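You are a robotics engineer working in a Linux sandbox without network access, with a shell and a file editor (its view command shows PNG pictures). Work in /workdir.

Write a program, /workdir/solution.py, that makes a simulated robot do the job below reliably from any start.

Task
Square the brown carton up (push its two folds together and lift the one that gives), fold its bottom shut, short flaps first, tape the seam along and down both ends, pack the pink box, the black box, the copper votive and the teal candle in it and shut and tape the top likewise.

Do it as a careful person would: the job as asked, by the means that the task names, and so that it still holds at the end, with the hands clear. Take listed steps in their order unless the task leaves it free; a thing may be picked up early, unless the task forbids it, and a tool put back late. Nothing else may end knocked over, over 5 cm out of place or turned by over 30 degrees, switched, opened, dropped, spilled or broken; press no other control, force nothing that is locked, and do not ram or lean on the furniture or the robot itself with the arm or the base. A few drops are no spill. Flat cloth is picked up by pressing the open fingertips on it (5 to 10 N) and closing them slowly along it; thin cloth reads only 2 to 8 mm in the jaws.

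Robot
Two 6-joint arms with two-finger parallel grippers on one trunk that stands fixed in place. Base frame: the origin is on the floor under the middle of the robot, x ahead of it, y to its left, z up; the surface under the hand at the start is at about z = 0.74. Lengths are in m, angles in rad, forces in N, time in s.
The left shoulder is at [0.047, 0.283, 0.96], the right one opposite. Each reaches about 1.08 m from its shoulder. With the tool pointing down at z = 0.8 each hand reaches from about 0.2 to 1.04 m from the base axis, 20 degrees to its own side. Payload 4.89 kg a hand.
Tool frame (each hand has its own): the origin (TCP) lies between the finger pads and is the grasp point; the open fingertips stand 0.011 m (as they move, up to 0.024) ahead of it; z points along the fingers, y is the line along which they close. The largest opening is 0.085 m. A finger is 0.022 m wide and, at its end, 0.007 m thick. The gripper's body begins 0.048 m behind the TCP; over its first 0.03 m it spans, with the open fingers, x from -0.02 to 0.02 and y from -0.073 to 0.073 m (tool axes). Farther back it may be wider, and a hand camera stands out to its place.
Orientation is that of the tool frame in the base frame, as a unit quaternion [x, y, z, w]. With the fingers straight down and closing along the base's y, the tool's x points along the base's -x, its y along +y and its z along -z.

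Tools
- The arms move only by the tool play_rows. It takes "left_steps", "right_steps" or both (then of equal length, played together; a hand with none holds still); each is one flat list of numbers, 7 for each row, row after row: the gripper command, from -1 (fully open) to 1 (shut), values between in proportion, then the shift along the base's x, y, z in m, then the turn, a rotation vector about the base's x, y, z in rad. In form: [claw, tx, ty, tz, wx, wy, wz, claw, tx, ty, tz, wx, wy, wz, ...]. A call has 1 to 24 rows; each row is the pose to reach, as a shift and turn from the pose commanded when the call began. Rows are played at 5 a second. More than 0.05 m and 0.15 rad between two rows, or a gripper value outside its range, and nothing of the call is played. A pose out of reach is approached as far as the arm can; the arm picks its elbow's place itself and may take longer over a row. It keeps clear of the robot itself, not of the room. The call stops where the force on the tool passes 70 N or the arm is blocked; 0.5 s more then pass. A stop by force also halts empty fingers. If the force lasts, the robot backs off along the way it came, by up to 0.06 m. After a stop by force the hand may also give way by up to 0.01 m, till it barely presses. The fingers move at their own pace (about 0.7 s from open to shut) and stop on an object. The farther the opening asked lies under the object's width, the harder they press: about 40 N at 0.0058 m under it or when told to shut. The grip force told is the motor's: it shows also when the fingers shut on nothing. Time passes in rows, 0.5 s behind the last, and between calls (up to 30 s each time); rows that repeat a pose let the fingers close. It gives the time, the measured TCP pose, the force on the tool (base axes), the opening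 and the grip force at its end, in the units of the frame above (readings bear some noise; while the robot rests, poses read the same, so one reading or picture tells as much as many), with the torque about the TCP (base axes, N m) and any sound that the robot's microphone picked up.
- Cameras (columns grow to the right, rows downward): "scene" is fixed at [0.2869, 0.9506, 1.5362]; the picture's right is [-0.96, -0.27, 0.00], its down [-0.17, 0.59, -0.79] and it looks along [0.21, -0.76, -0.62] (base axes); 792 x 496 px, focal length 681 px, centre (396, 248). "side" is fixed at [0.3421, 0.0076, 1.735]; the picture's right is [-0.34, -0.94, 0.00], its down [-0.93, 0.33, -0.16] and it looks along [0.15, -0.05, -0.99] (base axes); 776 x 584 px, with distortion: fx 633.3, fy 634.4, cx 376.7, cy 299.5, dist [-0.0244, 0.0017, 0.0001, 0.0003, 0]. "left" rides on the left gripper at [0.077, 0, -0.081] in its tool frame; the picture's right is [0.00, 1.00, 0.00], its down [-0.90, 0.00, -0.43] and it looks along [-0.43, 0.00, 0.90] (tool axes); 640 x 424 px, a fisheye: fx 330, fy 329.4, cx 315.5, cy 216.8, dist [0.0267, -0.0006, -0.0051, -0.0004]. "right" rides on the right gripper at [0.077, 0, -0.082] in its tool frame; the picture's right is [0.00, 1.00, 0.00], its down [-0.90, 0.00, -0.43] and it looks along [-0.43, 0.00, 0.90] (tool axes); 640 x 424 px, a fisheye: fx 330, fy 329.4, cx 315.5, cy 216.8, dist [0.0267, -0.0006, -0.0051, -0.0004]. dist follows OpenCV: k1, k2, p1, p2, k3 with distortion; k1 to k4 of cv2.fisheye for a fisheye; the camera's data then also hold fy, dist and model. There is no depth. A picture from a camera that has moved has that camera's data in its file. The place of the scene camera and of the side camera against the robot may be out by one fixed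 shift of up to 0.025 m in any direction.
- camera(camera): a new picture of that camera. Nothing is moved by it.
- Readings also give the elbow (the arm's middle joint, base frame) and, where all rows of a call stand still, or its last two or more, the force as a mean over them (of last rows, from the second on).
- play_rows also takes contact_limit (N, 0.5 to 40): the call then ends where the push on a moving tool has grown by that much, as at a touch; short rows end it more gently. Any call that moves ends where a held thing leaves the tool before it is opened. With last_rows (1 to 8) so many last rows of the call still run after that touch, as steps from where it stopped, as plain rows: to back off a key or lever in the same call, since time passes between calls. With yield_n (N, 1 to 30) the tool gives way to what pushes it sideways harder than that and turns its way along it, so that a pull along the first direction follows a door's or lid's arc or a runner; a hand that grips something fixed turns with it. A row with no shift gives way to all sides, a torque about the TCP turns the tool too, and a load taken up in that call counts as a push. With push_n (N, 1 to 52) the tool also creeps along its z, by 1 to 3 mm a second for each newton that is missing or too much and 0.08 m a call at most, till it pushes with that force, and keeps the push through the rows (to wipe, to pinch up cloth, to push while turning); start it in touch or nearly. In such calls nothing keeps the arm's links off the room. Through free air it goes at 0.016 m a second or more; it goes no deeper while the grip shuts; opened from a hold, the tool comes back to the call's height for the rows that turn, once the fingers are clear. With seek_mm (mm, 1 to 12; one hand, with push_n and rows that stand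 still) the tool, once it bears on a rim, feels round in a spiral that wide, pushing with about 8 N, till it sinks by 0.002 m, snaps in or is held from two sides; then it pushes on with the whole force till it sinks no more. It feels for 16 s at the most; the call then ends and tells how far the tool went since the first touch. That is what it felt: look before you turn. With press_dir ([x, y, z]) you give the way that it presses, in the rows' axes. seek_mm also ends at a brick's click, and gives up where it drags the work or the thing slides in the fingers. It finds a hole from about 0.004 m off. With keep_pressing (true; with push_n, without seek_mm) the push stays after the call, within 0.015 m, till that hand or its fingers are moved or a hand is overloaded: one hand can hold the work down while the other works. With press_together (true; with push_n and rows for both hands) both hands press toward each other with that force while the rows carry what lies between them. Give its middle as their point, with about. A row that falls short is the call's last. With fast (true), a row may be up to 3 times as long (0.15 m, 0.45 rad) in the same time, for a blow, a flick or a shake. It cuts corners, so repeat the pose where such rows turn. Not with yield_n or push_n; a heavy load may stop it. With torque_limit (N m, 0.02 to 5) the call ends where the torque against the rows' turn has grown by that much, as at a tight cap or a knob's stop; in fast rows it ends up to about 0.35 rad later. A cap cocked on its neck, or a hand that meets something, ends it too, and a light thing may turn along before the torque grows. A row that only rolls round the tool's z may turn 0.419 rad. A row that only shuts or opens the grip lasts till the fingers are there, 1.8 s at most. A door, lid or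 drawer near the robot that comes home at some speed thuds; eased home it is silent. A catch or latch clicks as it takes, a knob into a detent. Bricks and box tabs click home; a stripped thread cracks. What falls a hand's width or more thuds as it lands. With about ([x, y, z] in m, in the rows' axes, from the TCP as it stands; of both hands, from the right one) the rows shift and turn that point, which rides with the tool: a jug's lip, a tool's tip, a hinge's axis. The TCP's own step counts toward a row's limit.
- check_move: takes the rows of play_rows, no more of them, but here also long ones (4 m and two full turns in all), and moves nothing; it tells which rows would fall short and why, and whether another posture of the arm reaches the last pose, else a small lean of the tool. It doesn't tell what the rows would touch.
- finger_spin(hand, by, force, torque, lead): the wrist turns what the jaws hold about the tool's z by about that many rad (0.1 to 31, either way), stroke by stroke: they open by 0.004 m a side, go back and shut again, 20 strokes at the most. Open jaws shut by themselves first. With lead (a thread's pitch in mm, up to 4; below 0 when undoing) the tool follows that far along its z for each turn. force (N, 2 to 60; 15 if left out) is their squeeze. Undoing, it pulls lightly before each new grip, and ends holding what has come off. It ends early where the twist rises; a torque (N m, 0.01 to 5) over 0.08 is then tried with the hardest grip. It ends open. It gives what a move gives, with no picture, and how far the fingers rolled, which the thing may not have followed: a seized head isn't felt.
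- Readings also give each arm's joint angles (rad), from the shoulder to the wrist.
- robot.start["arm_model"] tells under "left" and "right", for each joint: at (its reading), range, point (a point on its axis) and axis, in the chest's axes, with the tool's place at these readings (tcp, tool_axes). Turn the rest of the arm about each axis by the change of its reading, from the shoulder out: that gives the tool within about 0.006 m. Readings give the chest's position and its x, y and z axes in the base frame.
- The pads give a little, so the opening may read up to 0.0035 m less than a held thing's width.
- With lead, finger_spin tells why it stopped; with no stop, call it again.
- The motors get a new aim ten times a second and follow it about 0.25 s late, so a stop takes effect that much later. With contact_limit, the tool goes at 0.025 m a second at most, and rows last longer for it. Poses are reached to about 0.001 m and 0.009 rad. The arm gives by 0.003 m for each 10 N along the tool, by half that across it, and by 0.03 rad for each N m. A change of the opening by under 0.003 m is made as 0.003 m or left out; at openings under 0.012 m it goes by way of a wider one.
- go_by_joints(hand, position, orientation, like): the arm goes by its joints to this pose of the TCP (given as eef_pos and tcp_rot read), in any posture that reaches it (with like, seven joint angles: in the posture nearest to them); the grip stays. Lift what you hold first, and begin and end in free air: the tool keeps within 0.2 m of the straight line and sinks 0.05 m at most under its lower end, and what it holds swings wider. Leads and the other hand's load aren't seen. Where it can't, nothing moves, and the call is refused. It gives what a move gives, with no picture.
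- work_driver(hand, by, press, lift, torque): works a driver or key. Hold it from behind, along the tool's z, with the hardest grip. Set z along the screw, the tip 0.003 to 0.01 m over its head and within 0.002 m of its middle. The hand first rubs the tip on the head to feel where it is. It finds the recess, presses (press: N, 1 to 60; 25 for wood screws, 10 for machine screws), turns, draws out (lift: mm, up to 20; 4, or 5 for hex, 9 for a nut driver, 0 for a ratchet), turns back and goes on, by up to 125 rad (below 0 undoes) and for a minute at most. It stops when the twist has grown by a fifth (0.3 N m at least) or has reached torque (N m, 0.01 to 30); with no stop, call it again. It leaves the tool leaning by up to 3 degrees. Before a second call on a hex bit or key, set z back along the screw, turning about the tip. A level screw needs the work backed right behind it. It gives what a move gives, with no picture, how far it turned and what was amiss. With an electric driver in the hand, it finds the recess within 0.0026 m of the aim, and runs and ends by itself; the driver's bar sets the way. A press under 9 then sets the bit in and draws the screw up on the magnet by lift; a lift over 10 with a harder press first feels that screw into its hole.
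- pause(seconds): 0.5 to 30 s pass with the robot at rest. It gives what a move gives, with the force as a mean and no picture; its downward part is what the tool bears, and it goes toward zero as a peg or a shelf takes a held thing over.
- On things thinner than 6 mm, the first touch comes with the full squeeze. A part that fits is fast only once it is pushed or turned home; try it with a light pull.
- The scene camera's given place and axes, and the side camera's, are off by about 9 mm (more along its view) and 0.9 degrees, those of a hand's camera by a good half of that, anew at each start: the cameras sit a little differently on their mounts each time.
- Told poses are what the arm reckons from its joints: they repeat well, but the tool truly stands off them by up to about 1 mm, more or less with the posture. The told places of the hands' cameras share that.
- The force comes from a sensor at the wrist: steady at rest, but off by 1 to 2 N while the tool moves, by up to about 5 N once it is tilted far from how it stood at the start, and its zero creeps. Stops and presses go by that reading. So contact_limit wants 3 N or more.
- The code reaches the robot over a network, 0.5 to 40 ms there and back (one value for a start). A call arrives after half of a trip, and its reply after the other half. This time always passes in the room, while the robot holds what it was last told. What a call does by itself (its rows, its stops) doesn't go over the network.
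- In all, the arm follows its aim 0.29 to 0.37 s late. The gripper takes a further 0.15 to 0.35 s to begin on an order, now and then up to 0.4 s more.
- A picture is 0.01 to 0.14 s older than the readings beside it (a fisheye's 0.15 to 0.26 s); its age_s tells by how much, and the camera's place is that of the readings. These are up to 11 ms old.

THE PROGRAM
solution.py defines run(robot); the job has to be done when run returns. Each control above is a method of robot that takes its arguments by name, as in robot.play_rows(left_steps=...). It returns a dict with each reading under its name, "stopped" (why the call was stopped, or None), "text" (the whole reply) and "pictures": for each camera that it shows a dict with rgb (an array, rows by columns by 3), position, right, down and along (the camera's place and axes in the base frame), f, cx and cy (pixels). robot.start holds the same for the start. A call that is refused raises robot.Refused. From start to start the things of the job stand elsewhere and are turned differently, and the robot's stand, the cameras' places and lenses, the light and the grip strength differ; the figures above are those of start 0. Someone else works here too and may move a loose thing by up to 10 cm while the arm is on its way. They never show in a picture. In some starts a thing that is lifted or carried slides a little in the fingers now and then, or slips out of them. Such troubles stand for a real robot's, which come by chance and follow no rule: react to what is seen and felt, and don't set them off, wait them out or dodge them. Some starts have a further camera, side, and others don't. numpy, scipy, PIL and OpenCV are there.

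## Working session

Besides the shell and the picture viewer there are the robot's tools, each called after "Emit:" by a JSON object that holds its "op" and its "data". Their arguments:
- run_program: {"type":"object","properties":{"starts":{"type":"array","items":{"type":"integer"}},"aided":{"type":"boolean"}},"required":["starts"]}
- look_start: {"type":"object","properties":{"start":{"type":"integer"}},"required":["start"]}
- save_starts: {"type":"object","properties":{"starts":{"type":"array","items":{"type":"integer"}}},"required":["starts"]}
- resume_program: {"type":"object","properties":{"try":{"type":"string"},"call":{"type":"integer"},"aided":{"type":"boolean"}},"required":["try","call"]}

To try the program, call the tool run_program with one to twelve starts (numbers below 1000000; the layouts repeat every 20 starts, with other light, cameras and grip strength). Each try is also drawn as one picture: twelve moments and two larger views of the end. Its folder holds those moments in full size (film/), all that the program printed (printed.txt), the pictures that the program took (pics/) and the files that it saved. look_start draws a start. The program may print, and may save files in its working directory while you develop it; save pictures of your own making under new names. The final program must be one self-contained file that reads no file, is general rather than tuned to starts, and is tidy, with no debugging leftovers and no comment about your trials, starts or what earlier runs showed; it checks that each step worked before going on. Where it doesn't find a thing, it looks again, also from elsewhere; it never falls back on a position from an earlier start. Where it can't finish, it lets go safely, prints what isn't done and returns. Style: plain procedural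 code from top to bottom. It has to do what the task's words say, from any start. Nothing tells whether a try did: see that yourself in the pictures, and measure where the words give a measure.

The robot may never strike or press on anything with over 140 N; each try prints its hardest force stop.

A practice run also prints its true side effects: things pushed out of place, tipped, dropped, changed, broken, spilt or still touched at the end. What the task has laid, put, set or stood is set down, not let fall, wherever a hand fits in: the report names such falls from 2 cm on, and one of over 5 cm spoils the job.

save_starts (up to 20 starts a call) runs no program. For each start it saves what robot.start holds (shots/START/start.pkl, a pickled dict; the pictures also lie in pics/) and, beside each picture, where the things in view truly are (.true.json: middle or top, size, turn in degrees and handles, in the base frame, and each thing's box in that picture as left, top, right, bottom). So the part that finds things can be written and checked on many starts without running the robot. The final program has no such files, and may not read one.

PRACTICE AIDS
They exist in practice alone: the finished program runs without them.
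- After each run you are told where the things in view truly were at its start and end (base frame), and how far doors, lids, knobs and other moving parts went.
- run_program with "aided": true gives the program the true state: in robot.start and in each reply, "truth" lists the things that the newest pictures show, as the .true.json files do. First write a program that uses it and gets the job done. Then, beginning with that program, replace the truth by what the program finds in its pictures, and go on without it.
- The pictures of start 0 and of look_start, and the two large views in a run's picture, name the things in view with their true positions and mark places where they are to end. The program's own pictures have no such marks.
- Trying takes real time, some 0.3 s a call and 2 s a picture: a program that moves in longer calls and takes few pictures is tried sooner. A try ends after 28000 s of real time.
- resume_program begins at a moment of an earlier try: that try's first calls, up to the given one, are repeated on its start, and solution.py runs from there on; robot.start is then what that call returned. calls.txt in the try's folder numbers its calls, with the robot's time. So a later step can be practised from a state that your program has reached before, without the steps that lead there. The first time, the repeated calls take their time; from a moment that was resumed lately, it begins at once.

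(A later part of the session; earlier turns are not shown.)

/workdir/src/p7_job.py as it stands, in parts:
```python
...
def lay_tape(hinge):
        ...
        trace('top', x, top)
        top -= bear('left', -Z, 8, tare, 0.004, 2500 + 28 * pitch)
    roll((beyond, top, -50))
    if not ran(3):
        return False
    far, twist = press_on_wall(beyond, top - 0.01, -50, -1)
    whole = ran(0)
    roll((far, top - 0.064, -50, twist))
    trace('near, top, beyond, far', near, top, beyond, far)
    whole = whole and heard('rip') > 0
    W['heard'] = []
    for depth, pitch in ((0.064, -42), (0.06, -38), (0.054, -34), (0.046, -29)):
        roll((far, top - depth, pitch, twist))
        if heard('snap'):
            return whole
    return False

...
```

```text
FAILED 9 tape its top Stuck('the tape does not hold') t=850

start 113: the program ran to its end; ended at 781 s after 339 calls; force stops 0; side effects: none; picture: runs/053_start113/film.png
truly, at the start (base frame, m): brown carton middle [0.435, 0.21, 0.742], turned -98.0 degrees; pink box middle [0.363, -0.145, 0.763], turned 100.0 degrees; brown carton inside top [0.39, 0.216, 0.823], turned -98.0 degrees; black box middle [0.456, -0.171, 0.757], turned 153.0 degrees; copper votive middle [0.282, -0.101, 0.771], turned 170.0 degrees; teal candle middle [0.646, -0.049, 0.773], turned 29.0 degrees; red tape gun middle [0.516, 0.424, 0.769], turned -1.0 degrees; brown carton left top flap middle [0.525, 0.222, 0.748], turned to 0.0 degrees (shut 90.0, open 0.0); brown carton left wall middle [0.438, 0.234, 0.748], turned to 2.0 degrees (shut 90.0, open 0.0); brown carton front top flap middle [0.525, 0.196, 0.742], turned to 0.0 degrees (shut 90.0, open 0.0); brown carton left bottom flap middle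 [0.352, 0.247, 0.748], turned to 0.0 degrees (shut 90.0, open 0.0); brown carton front bottom flap middle [0.344, 0.223, 0.742], turned to 0.0 degrees (shut 90.0, open 0.0); brown carton right top flap middle [0.494, 0.014, 0.745], turned to -0.0 degrees (shut 90.0, open 0.0); brown carton back top flap middle [0.502, 0.038, 0.751], turned to 0.0 degrees (shut 90.0, open 0.0); carton leaflet middle [0.812, 0.153, 0.873], turned -95.0 degrees; brown carton right wall middle [0.408, 0.026, 0.745], turned to 2.0 degrees (shut 90.0, open 0.0)
truly, at the end (base frame, m): brown carton middle [0.475, 0.138, 0.792], turned 15.0 degrees; pink box middle [0.527, 0.097, 0.77], turned -75.0 degrees; brown carton inside top [0.496, 0.059, 0.748], turned 15.0 degrees; black box middle [0.473, 0.021, 0.764], turned 105.0 degrees; copper votive middle [0.549, 0.023, 0.778], turned 66.0 degrees; teal candle middle [0.451, 0.094, 0.78], turned -94.0 degrees; brown carton right top flap middle [0.563, 0.075, 0.839], turned to 89.9 degrees (shut 90.0, open 0.0); brown carton right wall middle [0.602, 0.087, 0.792], turned to 87.6 degrees (shut 90.0, open 0.0); brown carton back top flap middle [0.513, 0.021, 0.843], turned to 90.2 degrees (shut 90.0, open 0.0); brown carton front top flap middle [0.485, 0.099, 0.843], turned to 90.2 degrees (shut 90.0, open 0.0); brown carton back wall middle [0.523, -0.018, 0.792], turned to 92.4 degrees (shut 90.0, open 0.0); carton leaflet middle [0.812, 0.153, 0.873], turned -95.0 degrees; brown carton back bottom flap middle [0.513, 0.021, 0.742], turned to 90.0 degrees (shut 90.0, open 0.0); brown carton front bottom flap middle [0.485, 0.099, 0.742], turned to 90.0 degrees (shut 90.0, open 0.0); brown carton left top flap middle [0.435, 0.044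, 0.839], turned to 89.9 degrees (shut 90.0, open 0.0); brown carton left bottom flap middle [0.435, 0.044, 0.745], turned to 89.7 degrees (shut 90.0, open 0.0)
truly, parts that move: brown carton left top flap turns from 90 (shut) to 0 (open) degrees: 0 at the start, -44.5 to 90.3 on the way, 89.9 at the end; brown carton left wall turns from 90 (shut) to 0 (open) degrees: 2 at the start, 2 to 135 on the way, 87.6 at the end; brown carton front top flap turns from 90 (shut) to 0 (open) degrees: 0 at the start, -44.5 to 90.3 on the way, 90.2 at the end; brown carton left bottom flap turns from 90 (shut) to 0 (open) degrees: 0 at the start, -0.2 to 92 on the way, 89.7 at the end; brown carton front bottom flap turns from 90 (shut) to 0 (open) degrees: 0 at the start, 0 to 90.3 on the way, 90 at the end; brown carton right top flap turns from 90 (shut) to 0 (open) degrees: -0 at the start, -47.6 to 90 on the way, 89.9 at the end; brown carton back top flap turns from 90 (shut) to 0 (open) degrees: 0 at the start, -46.6 to 90.2 on the way, 90.2 at the end; brown carton right wall turns from 90 (shut) to 0 (open) degrees: 2 at the start, 2 to 90.2 on the way, 87.6 at the end
done 9 t=780

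start 114: the program ran to its end; ended at 354 s after 156 calls; force stops 0; side effects: none; picture: runs/053_start114/film.png
truly, at the start (base frame, m): brown carton middle [0.675, 0.117, 0.742], turned -135.0 degrees; pink box middle [0.568, -0.214, 0.763], turned -57.0 degrees; brown carton inside top [0.644, 0.148, 0.823], turned -135.0 degrees; black box middle [0.488, -0.14, 0.757], turned 107.0 degrees; copper votive middle [0.32, -0.065, 0.771], turned 135.0 degrees; teal candle middle [0.359, 0.041, 0.773], turned 142.0 degrees; brown carton left bottom flap middle [0.631, 0.196, 0.748], turned to 0.0 degrees (shut 90.0, open 0.0); brown carton front bottom flap middle [0.611, 0.181, 0.742], turned to 0.0 degrees (shut 90.0, open 0.0); brown carton left wall middle [0.693, 0.134, 0.748], turned to 2.0 degrees (shut 90.0, open 0.0); carton leaflet middle [0.858, -0.18, 0.873], turned -135.0 degrees; brown carton back top flap middle [0.627, -0.061, 0.751], turned to 0.0 degrees (shut 90.0, open 0.0); red tape gun middle [0.829, 0.265, 0.769], turned -35.0 degrees; brown carton back bottom flap middle [0.498, 0.068, 0.751], turned to 0.0 degrees (shut 90.0, open 0.0); brown carton left top flap middle [0.755, 0.072, 0.748], turned to 0.0 degrees (shut 90.0, open 0.0); brown carton back wall middle [0.562, 0.003, 0.751], turned to 178.0 degrees (shut 90.0, open 0.0); brown carton front top flap middle [0.74, 0.052, 0.742], turned to 0.0 degrees (shut 90.0, open 0.0)
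truly, at the end (base frame, m): brown carton middle [0.528, 0.113, 0.871], turned -166.0 degrees; pink box middle [0.563, -0.223, 0.763], turned -45.0 degrees; brown carton inside top [0.548, 0.034, 0.916], turned -166.0 degrees; black box middle [0.432, -0.171, 0.757], turned 30.0 degrees; copper votive middle [0.32, -0.065, 0.771], turned 135.0 degrees; teal candle middle [0.449, -0.273, 0.773], turned -23.0 degrees; brown carton front bottom flap middle [0.538, 0.073, 0.922], turned to 90.2 degrees (shut 90.0, open 0.0); brown carton back bottom flap middle [0.552, -0.008, 0.922], turned to 90.2 degrees (shut 90.0, open 0.0); brown carton right bottom flap middle [0.481, 0.015, 0.918], turned to 89.9 degrees (shut 90.0, open 0.0); brown carton left bottom flap middle [0.609, 0.051, 0.918], turned to 89.9 degrees (shut 90.0, open 0.0); brown carton back wall middle [0.562, -0.047, 0.871], turned to 92.4 degrees (shut 90.0, open 0.0); brown carton right wall middle [0.442, 0.006, 0.871], turned to 87.6 degrees (shut 90.0, open 0.0); brown carton left wall middle [0.649, 0.059, 0.871], turned to 87.6 degrees (shut 90.0, open 0.0); brown carton front top flap middle [0.528, 0.112, 0.78], turned to 1.1 degrees (shut 90.0, open 0.0); brown carton right top flap middle [0.442, 0.007, 0.784], turned to 0.9 degrees (shut 90.0, open 0.0); brown carton back top flap middle [0.562, -0.046, 0.78], turned to 1.7 degrees (shut 90.0, open 0.0)
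truly, parts that move: brown carton left bottom flap turns from 90 (shut) to 0 (open) degrees: 0 at the start, -0.6 to 93.4 on the way, 89.9 at the end; brown carton front bottom flap turns from 90 (shut) to 0 (open) degrees: 0 at the start, 0 to 90.3 on the way, 90.2 at the end; brown carton left wall turns from 90 (shut) to 0 (open) degrees: 2 at the start, 2 to 135 on the way, 87.6 at the end; brown carton back top flap turns from 90 (shut) to 0 (open) degrees: 0 at the start, 0 to 1.9 on the way, 1.7 at the end; brown carton back bottom flap turns from 90 (shut) to 0 (open) degrees: 0 at the start, 0 to 90.3 on the way, 90.2 at the end; brown carton left top flap turns from 90 (shut) to 0 (open) degrees: 0 at the start, 0 to 0 on the way, -0 at the end; brown carton back wall turns from 90 (shut) to 0 (open) degrees: 178 at the start, 45 to 178 on the way, 92.4 at the end; brown carton front top flap turns from 90 (shut) to 0 (open) degrees: 0 at the start, 0 to 2.3 on the way, 1.1 at the end
FAILED 4 tape its bottom Stuck('the tape does not hold') t=345

start 115: the program ran to its end; ended at 475 s after 230 calls; force stops 0; side effects: none; picture: runs/053_start115/film.png
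truly, at the start (base frame, m): brown carton middle [0.403, 0.229, 0.742], turned -91.0 degrees; pink box middle [0.578, -0.094, 0.763], turned -27.0 degrees; brown carton inside top [0.358, 0.23, 0.823], turned -91.0 degrees; black box middle [0.695, -0.196, 0.757], turned 104.0 degrees; copper votive middle [0.32, -0.105, 0.771], turned 125.0 degrees; teal candle middle [0.37, -0.248, 0.773], turned 125.0 degrees; red tape gun middle [0.52, 0.464, 0.769], turned 17.0 degrees; video lamp switch middle [0.7, -0.452, 1.033], slid to 0.008 (shut 0.0, open 0.008); brown carton right top flap middle [0.488, 0.043, 0.745], turned to -0.0 degrees (shut 90.0, open 0.0); brown carton back top flap middle [0.492, 0.068, 0.751], turned to 0.0 degrees (shut 90.0, open 0.0); brown carton right wall middle [0.4, 0.044, 0.745], turned to 2.0 degrees (shut 90.0, open 0.0); brown carton back wall middle [0.4, 0.069, 0.751], turned to 178.0 degrees (shut 90.0, open 0.0); carton leaflet middle [0.794, 0.087, 0.873], turned -80.0 degrees; brown carton left top flap middle [0.49, 0.253, 0.748], turned to 0.0 degrees (shut 90.0, open 0.0); brown carton front top flap middle [0.494, 0.228, 0.742], turned to 0.0 degrees (shut 90.0, open 0.0); brown carton right bottom flap middle [0.313, 0.045, 0.745], turned to -0.0 degrees (shut 90.0, open 0.0)
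truly, at the end (base frame, m): brown carton middle [0.46, 0.118, 0.871], turned -160.0 degrees; pink box middle [0.585, -0.154, 0.763], turned 150.0 degrees; brown carton inside top [0.488, 0.041, 0.916], turned -160.0 degrees; black box middle [0.695, -0.196, 0.757], turned 104.0 degrees; copper votive middle [0.32, -0.105, 0.771], turned 125.0 degrees; teal candle middle [0.37, -0.248, 0.773], turned 125.0 degrees; brown carton left bottom flap middle [0.548, 0.064, 0.918], turned to 89.7 degrees (shut 90.0, open 0.0); brown carton front bottom flap middle [0.474, 0.08, 0.922], turned to 90.0 degrees (shut 90.0, open 0.0); brown carton back bottom flap middle [0.499, 0.001, 0.922], turned to 89.9 degrees (shut 90.0, open 0.0); brown carton left wall middle [0.587, 0.077, 0.871], turned to 88.8 degrees (shut 90.0, open 0.0); brown carton right bottom flap middle [0.424, 0.017, 0.918], turned to 89.7 degrees (shut 90.0, open 0.0); brown carton back wall middle [0.513, -0.037, 0.871], turned to 91.2 degrees (shut 90.0, open 0.0); brown carton right wall middle [0.386, 0.004, 0.871], turned to 88.8 degrees (shut 90.0, open 0.0); brown carton left top flap middle [0.587, 0.077, 0.784], turned to -0.0 degrees (shut 90.0, open 0.0); brown carton back top flap middle [0.513, -0.036, 0.78], turned to 0.9 degrees (shut 90.0, open 0.0); brown carton front top flap middle [0.46, 0.117, 0.78], turned to 1.0 degrees (shut 90.0, open 0.0)
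truly, parts that move: video lamp switch slides from 0 (shut) to 8 (open) mm: 8 at the start, 8 to 8 on the way, 8 at the end; brown carton right top flap turns from 90 (shut) to 0 (open) degrees: -0 at the start, -0 to -0 on the way, 0 at the end; brown carton back top flap turns from 90 (shut) to 0 (open) degrees: 0 at the start, 0 to 1.5 on the way, 0.9 at the end; brown carton right wall turns from 90 (shut) to 0 (open) degrees: 2 at the start, 2 to 90.3 on the way, 88.8 at the end; brown carton back wall turns from 90 (shut) to 0 (open) degrees: 178 at the start, 45 to 178 on the way, 91.2 at the end; brown carton left top flap turns from 90 (shut) to 0 (open) degrees: 0 at the start, 0 to 0 on the way, -0 at the end; brown carton front top flap turns from 90 (shut) to 0 (open) degrees: 0 at the start, 0 to 2.2 on the way, 1 at the end; brown carton right bottom flap turns from 90 (shut) to 0 (open) degrees: -0 at the start, -0.6 to 92.3 on the way, 89.7 at the end
FAILED 4 tape its bottom Stuck('the tape does not hold') t=466

start 116: the program ran to its end; ended at 327 s after 148 calls; force stops 0; side effects: none; picture: runs/053_start116/film.png
truly, at the start (base frame, m): brown carton middle [0.325, 0.148, 0.742], turned -88.0 degrees; pink box middle [0.375, -0.142, 0.763], turned 1.0 degrees; brown carton inside top [0.28, 0.146, 0.823], turned -88.0 degrees; black box middle [0.619, -0.202, 0.757], turned 116.0 degrees; copper votive middle [0.273, -0.183, 0.771], turned 13.0 degrees; teal candle middle [0.407, -0.251, 0.773], turned -139.0 degrees; carton leaflet middle [0.711, 0.165, 0.873], turned -83.0 degrees; brown carton right top flap middle [0.419, -0.034, 0.745], turned to -0.0 degrees (shut 90.0, open 0.0); brown carton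 back top flap middle [0.422, -0.009, 0.751], turned to 0.0 degrees (shut 90.0, open 0.0); video lamp switch middle [0.65, -0.502, 1.033], slid to 0.008 (shut 0.0, open 0.008); brown carton back wall middle [0.331, -0.012, 0.751], turned to 178.0 degrees (shut 90.0, open 0.0); red tape gun middle [0.41, 0.378, 0.769], turned 9.0 degrees; brown carton left top flap middle [0.411, 0.176, 0.748], turned to 0.0 degrees (shut 90.0, open 0.0); brown carton front top flap middle [0.416, 0.151, 0.742], turned to 0.0 degrees (shut 90.0, open 0.0); brown carton right bottom flap middle [0.244, -0.041, 0.745], turned to -0.0 degrees (shut 90.0, open 0.0); brown carton back bottom flap middle [0.24, -0.016, 0.751], turned to 0.0 degrees (shut 90.0, open 0.0)
truly, at the end (base frame, m): brown carton middle [0.399, 0.071, 0.871], turned -160.0 degrees; pink box middle [0.495, -0.2, 0.763], turned 150.0 degrees; brown carton inside top [0.426, -0.006, 0.916], turned -160.0 degrees; black box middle [0.619, -0.202, 0.757], turned 116.0 degrees; copper votive middle [0.273, -0.183, 0.771], turned 13.0 degrees; teal candle middle [0.407, -0.251, 0.773], turned -139.0 degrees; brown carton front bottom flap middle [0.412, 0.033, 0.922], turned to 90.2 degrees (shut 90.0, open 0.0); brown carton right bottom flap middle [0.361, -0.031, 0.918], turned to 89.9 degrees (shut 90.0, open 0.0); brown carton back bottom flap middle [0.434, -0.047, 0.922], turned to 90.2 degrees (shut 90.0, open 0.0); brown carton left bottom flap middle [0.485, 0.017, 0.918], turned to 89.9 degrees (shut 90.0, open 0.0); brown carton right wall middle [0.322, -0.043, 0.871], turned to 87.7 degrees (shut 90.0, open 0.0); brown carton back wall middle [0.448, -0.085, 0.871], turned to 92.3 degrees (shut 90.0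, open 0.0); brown carton left wall middle [0.524, 0.029, 0.871], turned to 87.7 degrees (shut 90.0, open 0.0); brown carton front top flap middle [0.399, 0.07, 0.78], turned to 1.1 degrees (shut 90.0, open 0.0); brown carton right top flap middle [0.322, -0.043, 0.784], turned to -0.0 degrees (shut 90.0, open 0.0); brown carton back top flap middle [0.447, -0.084, 0.78], turned to 1.8 degrees (shut 90.0, open 0.0)
truly, parts that move: brown carton right top flap turns from 90 (shut) to 0 (open) degrees: -0 at the start, -0 to -0 on the way, -0 at the end; brown carton back top flap turns from 90 (shut) to 0 (open) degrees: 0 at the start, 0 to 1.8 on the way, 1.8 at the end; video lamp switch slides from 0 (shut) to 8 (open) mm: 8 at the start, 8 to 8 on the way, 8 at the end; brown carton back wall turns from 90 (shut) to 0 (open) degrees: 178 at the start, 45 to 178 on the way, 92.3 at the end; brown carton left top flap turns from 90 (shut) to 0 (open) degrees: 0 at the start, 0 to 0 on the way, -0 at the end; brown carton front top flap turns from 90 (shut) to 0 (open) degrees: 0 at the start, 0 to 2.4 on the way, 1.1 at the end; brown carton right bottom flap turns from 90 (shut) to 0 (open) degrees: -0 at the start, -0.7 to 92.9 on the way, 89.9 at the end; brown carton back bottom flap turns from 90 (shut) to 0 (open) degrees: 0 at the start, 0 to 90.3 on the way, 90.2 at the end
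FAILED 4 tape its bottom Stuck('the tape does not hold') t=319

start 117: the program ran to its end; ended at 754 s after 333 calls; force stops 0; side effects: none; picture: runs/053_start117/film.png
truly, at the start (base frame, m): pink box middle [0.569, -0.149, 0.763], turned -9.0 degrees; brown carton inside top [0.527, 0.183, 0.823], turned -89.0 degrees; black box middle [0.55, -0.246, 0.757], turned -49.0 degrees; copper votive middle [0.395, -0.101, 0.771], turned 59.0 degrees; teal candle middle [0.367, -0.264, 0.773], turned 177.0 degrees; video lamp switch middle [0.75, -0.502, 1.033], slid to 0.008 (shut 0.0, open 0.008); brown carton left wall middle [0.571, 0.209, 0.748], turned to 2.0 degrees (shut 90.0, open 0.0); brown carton left bottom flap middle [0.484, 0.207, 0.748], turned to 0.0 degrees (shut 90.0, open 0.0); brown carton left top flap middle [0.659, 0.211, 0.748], turned to 0.0 degrees (shut 90.0, open 0.0); brown carton front bottom flap middle [0.48, 0.182, 0.742], turned to 0.0 degrees (shut 90.0, open 0.0); red tape gun middle [0.547, 0.403, 0.769], turned 5.0 degrees; brown carton front top flap middle [0.663, 0.186, 0.742], turned to 0.0 degrees (shut 90.0, open 0.0); video lamp middle [0.691, -0.6, 0.513], turned 90.0 degrees; carton leaflet middle [0.851, -0.005, 0.873], turned -92.0 degrees; brown carton back wall middle [0.575, 0.024, 0.751], turned to 178.0 degrees (shut 90.0, open 0.0); brown carton back bottom flap middle [0.484, 0.022, 0.751], turned to 0.0 degrees (shut 90.0, open 0.0)
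truly, at the end (base frame, m): brown carton middle [0.45, 0.099, 0.792], turned 18.0 degrees; pink box middle [0.503, 0.062, 0.77], turned -71.0 degrees; brown carton inside top [0.475, 0.022, 0.748], turned 18.0 degrees; black box middle [0.455, -0.018, 0.764], turned -71.0 degrees; copper votive middle [0.53, -0.011, 0.778], turned -28.0 degrees; teal candle middle [0.428, 0.057, 0.78], turned -75.0 degrees; brown carton right top flap middle [0.542, 0.042, 0.839], turned to 89.9 degrees (shut 90.0, open 0.0); brown carton right wall middle [0.58, 0.056, 0.792], turned to 87.7 degrees (shut 90.0, open 0.0); brown carton back top flap middle [0.494, -0.015, 0.843], turned to 90.1 degrees (shut 90.0, open 0.0); brown carton front top flap middle [0.463, 0.061, 0.843], turned to 90.2 degrees (shut 90.0, open 0.0); brown carton right bottom flap middle [0.542, 0.042, 0.745], turned to 89.7 degrees (shut 90.0, open 0.0); brown carton back wall middle [0.507, -0.054, 0.792], turned to 92.3 degrees (shut 90.0, open 0.0); brown carton back bottom flap middle [0.494, -0.015, 0.742], turned to 90.0 degrees (shut 90.0, open 0.0); brown carton front bottom flap middle [0.463, 0.061, 0.742], turned to 90.0 degrees (shut 90.0, open 0.0); brown carton left top flap middle [0.415, 0.004, 0.839], turned to 89.9 degrees (shut 90.0, open 0.0); brown carton left bottom flap middle [0.415, 0.004, 0.745], turned to 89.7 degrees (shut 90.0, open 0.0)
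truly, parts that move: video lamp switch slides from 0 (shut) to 8 (open) mm: 8 at the start, 8 to 8 on the way, 8 at the end; brown carton left wall turns from 90 (shut) to 0 (open) degrees: 2 at the start, 2 to 135 on the way, 87.7 at the end; brown carton left bottom flap turns from 90 (shut) to 0 (open) degrees: 0 at the start, 0 to 91.8 on the way, 89.7 at the end; brown carton left top flap turns from 90 (shut) to 0 (open) degrees: 0 at the start, -46 to 90.5 on the way, 89.9 at the end; brown carton front bottom flap turns from 90 (shut) to 0 (open) degrees: 0 at the start, 0 to 90.3 on the way, 90 at the end; brown carton front top flap turns from 90 (shut) to 0 (open) degrees: 0 at the start, -43.6 to 90.3 on the way, 90.2 at the end; brown carton back wall turns from 90 (shut) to 0 (open) degrees: 178 at the start, 45 to 178 on the way, 92.3 at the end; brown carton back bottom flap turns from 90 (shut) to 0 (open) degrees: 0 at the start, 0 to 90.3 on the way, 90 at the end
done 9 t=754

start 118: the program ran to its end; ended at 801 s after 361 calls; force stops 0; side effects: none; picture: runs/053_start118/film.png
truly, at the start (base frame, m): brown carton middle [0.44, 0.159, 0.742], turned -69.0 degrees; pink box middle [0.475, -0.167, 0.763], turned -79.0 degrees; brown carton inside top [0.399, 0.143, 0.823], turned -69.0 degrees; black box middle [0.586, -0.229, 0.757], turned -179.0 degrees; copper votive middle [0.335, -0.186, 0.771], turned -73.0 degrees; teal candle middle [0.393, -0.284, 0.773], turned 138.0 degrees; video lamp middle [0.691, -0.6, 0.513], turned 90.0 degrees; brown carton left top flap middle [0.513, 0.213, 0.748], turned to 0.0 degrees (shut 90.0, open 0.0); brown carton front top flap middle [0.525, 0.191, 0.742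], turned to 0.0 degrees (shut 90.0, open 0.0); brown carton left wall middle [0.431, 0.182, 0.748], turned to 2.0 degrees (shut 90.0, open 0.0); brown carton back top flap middle [0.583, 0.042, 0.751], turned to 0.0 degrees (shut 90.0, open 0.0); brown carton back wall middle [0.498, 0.009, 0.751], turned to 178.0 degrees (shut 90.0, open 0.0); brown carton left bottom flap middle [0.35, 0.151, 0.748], turned to 0.0 degrees (shut 90.0, open 0.0); brown carton right top flap middle [0.588, 0.017, 0.745], turned to -0.0 degrees (shut 90.0, open 0.0); red tape gun middle [0.553, 0.402, 0.769], turned -13.0 degrees; brown carton front bottom flap middle [0.355, 0.126, 0.742], turned to 0.0 degrees (shut 90.0, open 0.0)
truly, at the end (base frame, m): brown carton middle [0.459, 0.075, 0.792], turned 8.0 degrees; pink box middle [0.506, 0.028, 0.77], turned -81.0 degrees; brown carton inside top [0.471, -0.006, 0.748], turned 8.0 degrees; black box middle [0.444, -0.042, 0.764], turned 99.0 degrees; copper votive middle [0.52, -0.046, 0.778], turned -169.0 degrees; teal candle middle [0.43, 0.034, 0.78], turned -124.0 degrees; brown carton right top flap middle [0.54, 0.003, 0.839], turned to 89.9 degrees (shut 90.0, open 0.0); brown carton right wall middle [0.58, 0.01, 0.792], turned to 87.8 degrees (shut 90.0, open 0.0); brown carton back top flap middle [0.483, -0.046, 0.843], turned to 90.2 degrees (shut 90.0, open 0.0); brown carton front top flap middle [0.465, 0.035, 0.843], turned to 90.2 degrees (shut 90.0, open 0.0); brown carton back wall middle [0.489, -0.086, 0.792], turned to 92.2 degrees (shut 90.0, open 0.0); brown carton back bottom flap middle [0.483, -0.046, 0.742], turned to 90.0 degrees (shut 90.0, open 0.0); brown carton front bottom flap middle [0.465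, 0.035, 0.742], turned to 90.0 degrees (shut 90.0, open 0.0); brown carton left top flap middle [0.408, -0.014, 0.839], turned to 89.9 degrees (shut 90.0, open 0.0); carton leaflet middle [0.828, 0.025, 0.873], turned -82.0 degrees; brown carton left bottom flap middle [0.408, -0.014, 0.745], turned to 89.7 degrees (shut 90.0, open 0.0)
truly, parts that move: brown carton left top flap turns from 90 (shut) to 0 (open) degrees: 0 at the start, -42.4 to 90.9 on the way, 89.9 at the end; brown carton front top flap turns from 90 (shut) to 0 (open) degrees: 0 at the start, -46.5 to 90.3 on the way, 90.2 at the end; brown carton left wall turns from 90 (shut) to 0 (open) degrees: 2 at the start, 2 to 135 on the way, 87.8 at the end; brown carton back top flap turns from 90 (shut) to 0 (open) degrees: 0 at the start, -44.3 to 90.3 on the way, 90.2 at the end; brown carton back wall turns from 90 (shut) to 0 (open) degrees: 178 at the start, 45 to 178 on the way, 92.2 at the end; brown carton left bottom flap turns from 90 (shut) to 0 (open) degrees: 0 at the start, -0.6 to 93 on the way, 89.7 at the end; brown carton right top flap turns from 90 (shut) to 0 (open) degrees: -0 at the start, -48.9 to 90 on the way, 89.9 at the end; brown carton front bottom flap turns from 90 (shut) to 0 (open) degrees: 0 at the start, 0 to 90.4 on the way, 90 at the end
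done 9 t=800

start 119: the program ran to its end; ended at 805 s after 358 calls; force stops 3, the hardest at 88 N; side effects: none; picture: runs/053_start119/film.png
truly, at the start (base frame, m): brown carton middle [0.451, 0.196, 0.742], turned -104.0 degrees; pink box middle [0.318, -0.22, 0.763], turned -24.0 degrees; brown carton inside top [0.408, 0.207, 0.823], turned -104.0 degrees; black box middle [0.38, -0.109, 0.757], turned 137.0 degrees; copper votive middle [0.465, -0.112, 0.771], turned 2.0 degrees; teal candle middle [0.546, -0.142, 0.773], turned -37.0 degrees; video lamp switch middle [0.65, -0.452, 1.033], slid to 0.008 (shut 0.0, open 0.008); carton leaflet middle [0.736, 0.15, 0.873], turned -82.0 degrees; red tape gun middle [0.431, 0.429, 0.769], turned 1.0 degrees; brown carton left top flap middle [0.542, 0.199, 0.748], turned to 0.0 degrees (shut 90.0, open 0.0); brown carton back top flap middle [0.5, 0.019, 0.751], turned to 0.0 degrees (shut 90.0, open 0.0); brown carton front top flap middle [0.54, 0.174, 0.742], turned to 0.0 degrees (shut 90.0, open 0.0); brown carton left wall middle [0.457, 0.221, 0.748], turned to 2.0 degrees (shut 90.0, open 0.0); brown carton back wall middle [0.412, 0.041, 0.751], turned to 178.0 degrees (shut 90.0, open 0.0); brown carton left bottom flap middle [0.373, 0.242, 0.748], turned to 0.0 degrees (shut 90.0, open 0.0)
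truly, at the end (base frame, m): brown carton middle [0.394, 0.182, 0.792], turned 6.0 degrees; pink box middle [0.438, 0.131, 0.77], turned 95.0 degrees; brown carton inside top [0.403, 0.101, 0.748], turned 6.0 degrees; black box middle [0.373, 0.065, 0.764], turned 95.0 degrees; copper votive middle [0.451, 0.053, 0.778], turned 72.0 degrees; teal candle middle [0.379, 0.15, 0.779], turned -145.0 degrees; brown carton right top flap middle [0.472, 0.107, 0.84], turned to 88.8 degrees (shut 90.0, open 0.0); brown carton back top flap middle [0.414, 0.052, 0.868], turned to 52.6 degrees (shut 90.0, open 0.0); brown carton front top flap middle [0.397, 0.15, 0.868], turned to 52.8 degrees (shut 90.0, open 0.0); brown carton right wall middle [0.512, 0.112, 0.792], turned to 87.6 degrees (shut 90.0, open 0.0); brown carton left top flap middle [0.34, 0.096, 0.84], turned to 88.8 degrees (shut 90.0, open 0.0); brown carton back wall middle [0.417, 0.02, 0.792], turned to 92.4 degrees (shut 90.0, open 0.0); brown carton back bottom flap middle [0.413, 0.061, 0.742], turned to 90.0 degrees (shut 90.0, open 0.0); brown carton left wall middle [0.299, 0.09, 0.792], turned to 87.6 degrees (shut 90.0, open 0.0); brown carton front bottom flap middle [0.398, 0.142, 0.742], turned to 90.0 degrees (shut 90.0, open 0.0); red tape gun middle [0.422, 0.231, 0.769], turned 9.0 degrees
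truly, parts that move: video lamp switch slides from 0 (shut) to 8 (open) mm: 8 at the start, 8 to 8 on the way, 8 at the end; brown carton left top flap turns from 90 (shut) to 0 (open) degrees: 0 at the start, -46.5 to 90.2 on the way, 88.8 at the end; brown carton back top flap turns from 90 (shut) to 0 (open) degrees: 0 at the start, -48.4 to 90 on the way, 52.6 at the end; brown carton front top flap turns from 90 (shut) to 0 (open) degrees: 0 at the start, -41.5 to 90.3 on the way, 52.8 at the end; brown carton left wall turns from 90 (shut) to 0 (open) degrees: 2 at the start, 2 to 135 on the way, 87.6 at the end; brown carton back wall turns from 90 (shut) to 0 (open) degrees: 178 at the start, 45 to 178 on the way, 92.4 at the end; brown carton left bottom flap turns from 90 (shut) to 0 (open) degrees: 0 at the start, 0 to 90.6 on the way, 89.7 at the end; brown carton front bottom flap turns from 90 (shut) to 0 (open) degrees: 0 at the start, 0 to 90.3 on the way, 90 at the end
FAILED 9 tape its top Stuck('the tape gun could not be picked up') t=797
```

```bash
cd /workdir; for s in 105 107 108 113 114 115 116 117 118 119; do echo "== $s $(grep -o "l\[[^o]*o2[0-9]g[0-9]*" runs/053_start$s/log.txt | grep -o "g[0-9]*$" | sort | uniq -c | sort -rn | head -1)"; grep "tape heard\| wall \|near, top\|gun off\|tape its" runs/053_start$s/log.txt | sed 's/tape heard/h/; s/near, top, beyond, far/NTBF/; s/twist.*lean/ln/; s/ \[[-0-9., ]*\]$//' | awk '{t=$1; $1=""; if ($2=="=====") printf "\n  %s:", t; else printf "%s;", $0} END {print ""}' | cut -c1-700; done
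```

```text
== 105      82 g42

  238.4: gun off [ 57. -1. -10.] ln -0.7; wall -0.127 11 5.238; h 0 0 False; gun off [ 57. 1. -10.] ln 0.5; gun off [ 4. 0. -1.] ln -0.6; wall -0.122 3.5 6.544; h 1 0 True; h 3 0 True; h 6 0 True; wall 0.121 3.5 6.034; h 1 0 True; NTBF -0.122 0.008 0.131 0.121; gun off [ 5. -1. 1.] ln -1.7;
  726.4: gun off [ 4. -0. -1.] ln -0.5; wall -0.122 3.5 6.888; h 1 0 True; gun off [ 1. 7. -1.] ln 8.0; gun off [ 3. -0. -0.] ln -0.4; wall -0.124 3.5 6.858; h 2 1 False; gun off [10. 1. -1.] ln 0.6; gun off [ 4. 0. -1.] ln -0.6; wall -0.122 3.5 6.347; h 2 0 True; h 2 0 True; h 6 0 True; wall 0.121 3.5 7.026; h 1 0 True; NTBF -0.122 0.006 0.13 0.121; gun off [ 6. -2. 1.] ln -2.3;
== 107      46 g41

  203.2: gun off [ 3. -1. -1.] ln -0.4; wall -0.122 3.5 6.614; h 2 0 True; h 3 0 True; h 6 0 True; wall 0.122 3.5 6.641; h 1 0 True; NTBF -0.122 0.012 0.133 0.122; gun off [ 6. -2. -0.] ln -2.0;
  623.1: gun off [ 2. -1. 0.] ln -0.3; wall -0.121 3.5 6.4; h 2 0 True; h 2 0 True; h 6 0 True; wall 0.119 3.5 7.375; h 1 0 True; NTBF -0.121 0.007 0.129 0.119; gun off [ 2. -2. 2.] ln -1.8;
== 108      69 g21

  174.3: gun off [ 7. -0. 1.] ln -0.3; wall -0.122 11 5.126; h 2 0 True; h 3 0 True; h 6 0 True; wall 0.123 11 3.758; h 1 0 True; NTBF -0.122 0.012 0.138 0.123; gun off [ 14. -14. 7.] ln -12.2;
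  587.4: gun off [ 7. -0. 1.] ln -0.6; wall -0.12 11 4.808; h 2 1 False; gun off [11. -0. 0.] ln 0.1; gun off [ 7. -1. -0.] ln -0.5; wall -0.122 11 4.948; h 2 1 False; gun off [11. -0. -1.] ln -0.0; gun off [ 8. -1. 1.] ln -0.6; wall -0.122 11 4.876; h 3 1 False; gun off [11. -1. 0.] ln -0.1; = ('tape its top', lambda: checked(UPRIGHT));
== 113      74 g41

  215.0: gun off [ 1. -1. 1.] ln -0.4; wall -0.121 3.5 6.462; h 2 0 True; h 2 0 True; h 6 0 True; wall 0.12 5.5 9.977; h 2 0 True; NTBF -0.121 0.007 0.13 0.12; gun off [-1. -1. 6.] ln -0.9;
  648.8: gun off [ 1. -0. 0.] ln -0.0; wall -0.12 3.5 6.183; h 2 0 True; h 2 0 True; h 6 0 True; wall 0.118 3.5 7.928; h 1 0 True; NTBF -0.12 0.005 0.129 0.118; gun off [ 2. -3. 3.] ln -2.1;
== 114      29 g36

  224.8: gun off [-2. -0. -1.] ln -0.4; wall -0.12 3.5 6.26; h 1 0 True; h 3 0 True; h 6 0 True; wall 0.117 3.5 6.232; h 1 0 True; NTBF -0.12 0.002 0.127 0.117; gun off [-1. -2. 1.] ln -2.4; = ('tape its bottom', lambda: checked(BOTTOM_UP));
== 115      77 g38

  195.4: gun off [ 2. -1. 1.] ln -0.7; wall -0.119 5.5 7.259; h 2 0 True; gun off [1. 8. 0.] ln 8.8; gun off [ 2. -1. 0.] ln -0.5; wall -0.12 5.5 6.706; h 2 0 True; gun off [-0. 8. 0.] ln 8.9; gun off [ 2. -1. -0.] ln -0.5; wall -0.12 5.5 6.731; h 2 0 True; gun off [-0. 7. -1.] ln 7.8; = ('tape its bottom', lambda: checked(BOTTOM_UP));
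== 116      20 g24

  194.0: gun off [ 7. -1. 2.] ln -0.0; wall -0.121 11 5.954; h 2 0 True; h 3 0 True; h 6 0 True; wall 0.126 11 6.435; h 1 0 True; NTBF -0.121 0.015 0.138 0.126; gun off [ 14. -14. 7.] ln -11.2; = ('tape its bottom', lambda: checked(BOTTOM_UP));
== 117      80 g34

  202.5: gun off [ 3. -1. -0.] ln -0.6; wall -0.121 5.5 7.712; h 2 0 True; h 2 0 True; h 6 0 True; wall 0.124 3.5 6.932; h 1 0 True; NTBF -0.121 0.009 0.132 0.124; gun off [ 5. -3. 1.] ln -2.8;
  625.0: gun off [ 5. -1. -2.] ln -0.7; wall -0.121 5.5 6.912; h 2 0 True; h 2 0 True; h 6 0 True; wall 0.124 3.5 7.14; h 2 0 True; NTBF -0.121 0.008 0.132 0.124; gun off [ 5. -3. 1.] ln -2.0;
== 118      95 g38

  188.3: gun off [-1. -1. 1.] ln -0.9; wall -0.122 5.5 7.427; h 2 0 True; gun off [-4. 8. 1.] ln 9.4; gun off [-1. -0. -0.] ln -0.2; wall -0.119 3.5 7.061; h 2 0 True; h 2 0 True; h 6 0 True; wall 0.119 5.5 6.779; h 1 0 True; NTBF -0.119 0.005 0.13 0.119; gun off [ 2. -4. 1.] ln -4.2;
  668.6: gun off [-1. -1. -0.] ln -0.7; wall -0.121 3.5 6.359; h 2 0 True; h 2 0 True; h 6 0 True; wall 0.118 3.5 6.201; h 1 0 True; NTBF -0.121 0.003 0.127 0.118; gun off [ 0. -2. 2.] ln -2.2;
== 119      40 g40

  278.2: gun off [7. 0. 1.] ln 0.2; wall -0.122 3.5 7.092; h 2 0 True; h 3 0 True; h 6 0 True; wall 0.123 2 6.747; h 1 0 True; NTBF -0.122 0.013 0.135 0.123; gun off [ 8. -2. 2.] ln -1.8;
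  685.8: = ('tape its top', lambda: checked(UPRIGHT));
```

```bash
cd /workdir && ./tl 053_start115 222 262; echo; ./tl 053_start108 614 650; echo;  ./tl 053_start114 296 345; echo; ./tl 053_start116 280 320
```

```text
222 -6,165 F0.9,-7.2 o22g38 R10 
224 -6,226 F0.7,-7.7 o22g38 R10 
223.8 gun off [ 2. -1. 1.] twist 1.1 lean -0.7 [-0.62, -0.29, 0.02]
229 -227,188 F0.7,-7.3 o22g38 R10 
231 -215,132 F0.5,-7.2 o22g38 R10 
232 -212,131 F0.9,-7.4 o22g38 R10 
234 -208,132 F0.1,-7.5 o22g38 R10 
235 -205,132 F0.3,-7.7 o22g38 R10 
236 -202,131 F-1.2,-7.6 o22g38 R10 
237 -201,132 F-1.7,-7.5 o22g38 R10 
238 -202,132 F-4.1,-7.1 o22g38 R10 rip
240 -202,132 F-5.2,-7.2 o23g39 R9 
241 -203,131 F-6.8,-7.4 o23g39 R9 
240.8 wall -0.119 5.5 7.259
244 -190,199 F0.7,-7.6 o23g38 R9 rip, rip
247 -136,220 F0.2,-7.3 o22g38 R9 
247.3 tape heard 2 0 True
249 -136,213 F0.7,-7.4 o22g39 R9 
250 -137,211 F0.8,-7.0 o22g38 R9 
251 -137,210 F-0.8,-0.6 o22g38 R9 
252 -137,210 F-2.1,-0.6 o22g38 R8 
254 -137,208 F-3.7,-1.6 o22g38 R8 
255 -138,206 F-3.6,-3.3 o22g38 R8 
256 -137,205 F-4.5,-3.6 o23g38 R8 
257 -138,204 F-5.4,-0.8 o23g38 R8 
259 -138,204 F-5.1,-0.6 o23g38 R8 
260 -138,204 F-5.6,1.9 o23g38 R8 
262 -95,204 F-8.0,0.7 o26g38 R8 
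262.0 gun off [1. 8. 0.] twist 1.4 lean 8.8 [-1.31, 1.29, 0.06]

614 48,-76 F1.3,-0.2 o22g8 R9 
617 48,-7 F0.1,-3.9 o22g9 R9 
619 48,-7 F0.5,-4.2 o22g20 R9 
621 47,94 F0.6,-5.2 o22g21 R9 
622 47,94 F0.7,-5.8 o22g21 R12 
623 47,94 F0.4,-5.7 o22g20 R13 
628 -5,166 F0.3,-7.7 o22g21 R13 
631 -6,165 F-0.0,-7.1 o22g21 R12 
632 -7,225 F0.7,-8.2 o22g20 R12 
632.0 gun off [ 7. -0. 1.] twist -1.0 lean -0.6 [-0.66, -0.36, -0.12]
638 -227,188 F0.8,-7.9 o22g20 R12 
640 -215,132 F0.3,-8.3 o22g20 R13 
641 -211,132 F0.3,-8.3 o22g20 R12 
642 -208,131 F0.5,-8.1 o22g21 R13 
643 -205,132 F-1.2,-7.8 o22g20 R12 
645 -204,132 F-1.2,-7.7 o22g21 R12 
646 -203,132 F-2.6,-7.8 o22g21 R12 
647 -203,132 F-3.2,-8.0 o23g21 R12 rip
648 -204,132 F-3.3,-8.3 o23g21 R12 
650 -203,132 F-3.5,-8.7 o24g21 R13 

298 158,186 F-2.9,4.7 o22g37 R18 
298.5 top 0.075 0.006
301 216,154 F-3.0,3.3 o22g37 R18 rip
301.4 top 0.09 0.003
303 217,154 F-1.7,5.6 o22g36 R18 
305 254,151 F-2.0,-5.5 o22g37 R19 rip
305.0 tape heard 6 0 True
306 255,141 F-1.5,-5.6 o22g36 R18 
308 251,141 F-1.1,-4.5 o22g36 R18 
309 248,142 F-1.1,-5.7 o22g36 R19 
310 246,142 F-0.0,-4.8 o22g37 R18 
311 244,142 F0.8,-6.0 o22g37 R19 
312 246,142 F3.3,-5.6 o22g37 R18 rip
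314 247,142 F4.7,-5.7 o22g36 R19 
313.7 wall 0.117 3.5 6.232
313.7 tape heard 1 0 True
316 247,88 F3.9,-3.9 o23g36 R19 rip
316.5 near, top, beyond, far -0.12 0.002 0.127 0.117
319 224,104 F3.9,-4.9 o23g37 R19 
320 214,115 F4.3,-7.1 o23g37 R19 snap
320.2 gun off [-1. -2. 1.] twist 2.0 lean -2.4 [-0.14, -1.22, 0.36]
323 255,200 F-1.2,-5.9 o22g37 R18 
324 255,199 F-1.2,-5.2 o22g37 R-2 
328 173,388 F-1.4,-3.4 o22g36 R-1 
332 285,17 F-0.2,-1.9 o22g37 R-1 
335 287,-127 F-0.6,0.7 o22g36 R-2 
337 287,-152 F-0.9,3.1 o22g37 R-1 
340 286,-153 F-0.8,1.2 o61 R-1 
341 276,-59 F-0.4,1.0 o61 R-1 

281 256,155 F1.2,-1.6 o22g24 R23 
282 253,154 F3.0,-1.4 o22g24 R23 
284 254,155 F4.2,-1.6 o23g26 R23 
285 254,155 F5.0,-1.8 o23g26 R23 rip
286 254,155 F4.8,-2.4 o24g26 R23 
287 254,156 F5.4,-1.8 o25g26 R23 
288 254,156 F7.3,-1.5 o27g26 R23 
288.5 wall 0.126 11 6.435
288.5 tape heard 1 0 True
291 254,102 F7.0,-0.9 o27g26 R23 rip
291.4 near, top, beyond, far -0.121 0.015 0.138 0.126
293 233,117 F5.9,-2.4 o27g26 R23 snap
293.4 gun off [ 14. -14. 7.] twist 2.8 lean -11.2 [0.44, -1.03, -0.02]
296 231,202 F1.1,-2.1 o22g25 R23 rip
298 231,202 F0.9,-1.9 o22g25 R-1 
302 87,298 F-1.5,-2.6 o22g26 R-1 snap
305 62,17 F0.2,-3.9 o22g25 R-1 
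309 62,-128 F0.5,-1.3 o22g26 R-0 
311 62,-154 F0.2,-2.4 o22g26 R-0 stopped in row 1 (left hand): the force on the too
313 62,-154 F0.0,-0.1 o60 R-0 
316 63,-54 F-0.1,-0.2 o60 R-0 
319 -22,206 F-0.2,-0.1 o60 R-0 
318.9 bottom shut [ 0.423 -0.007 20.379 3.648 90. 90. 90.001 89.977] 0.525 0.731
318.9 bottom sprung [ 0.422 -0.007 20.132 4.376 50.452 62.326 80.528 45.78 ] 0.452 0.734
318.9 Traceback (most recent call last):
```

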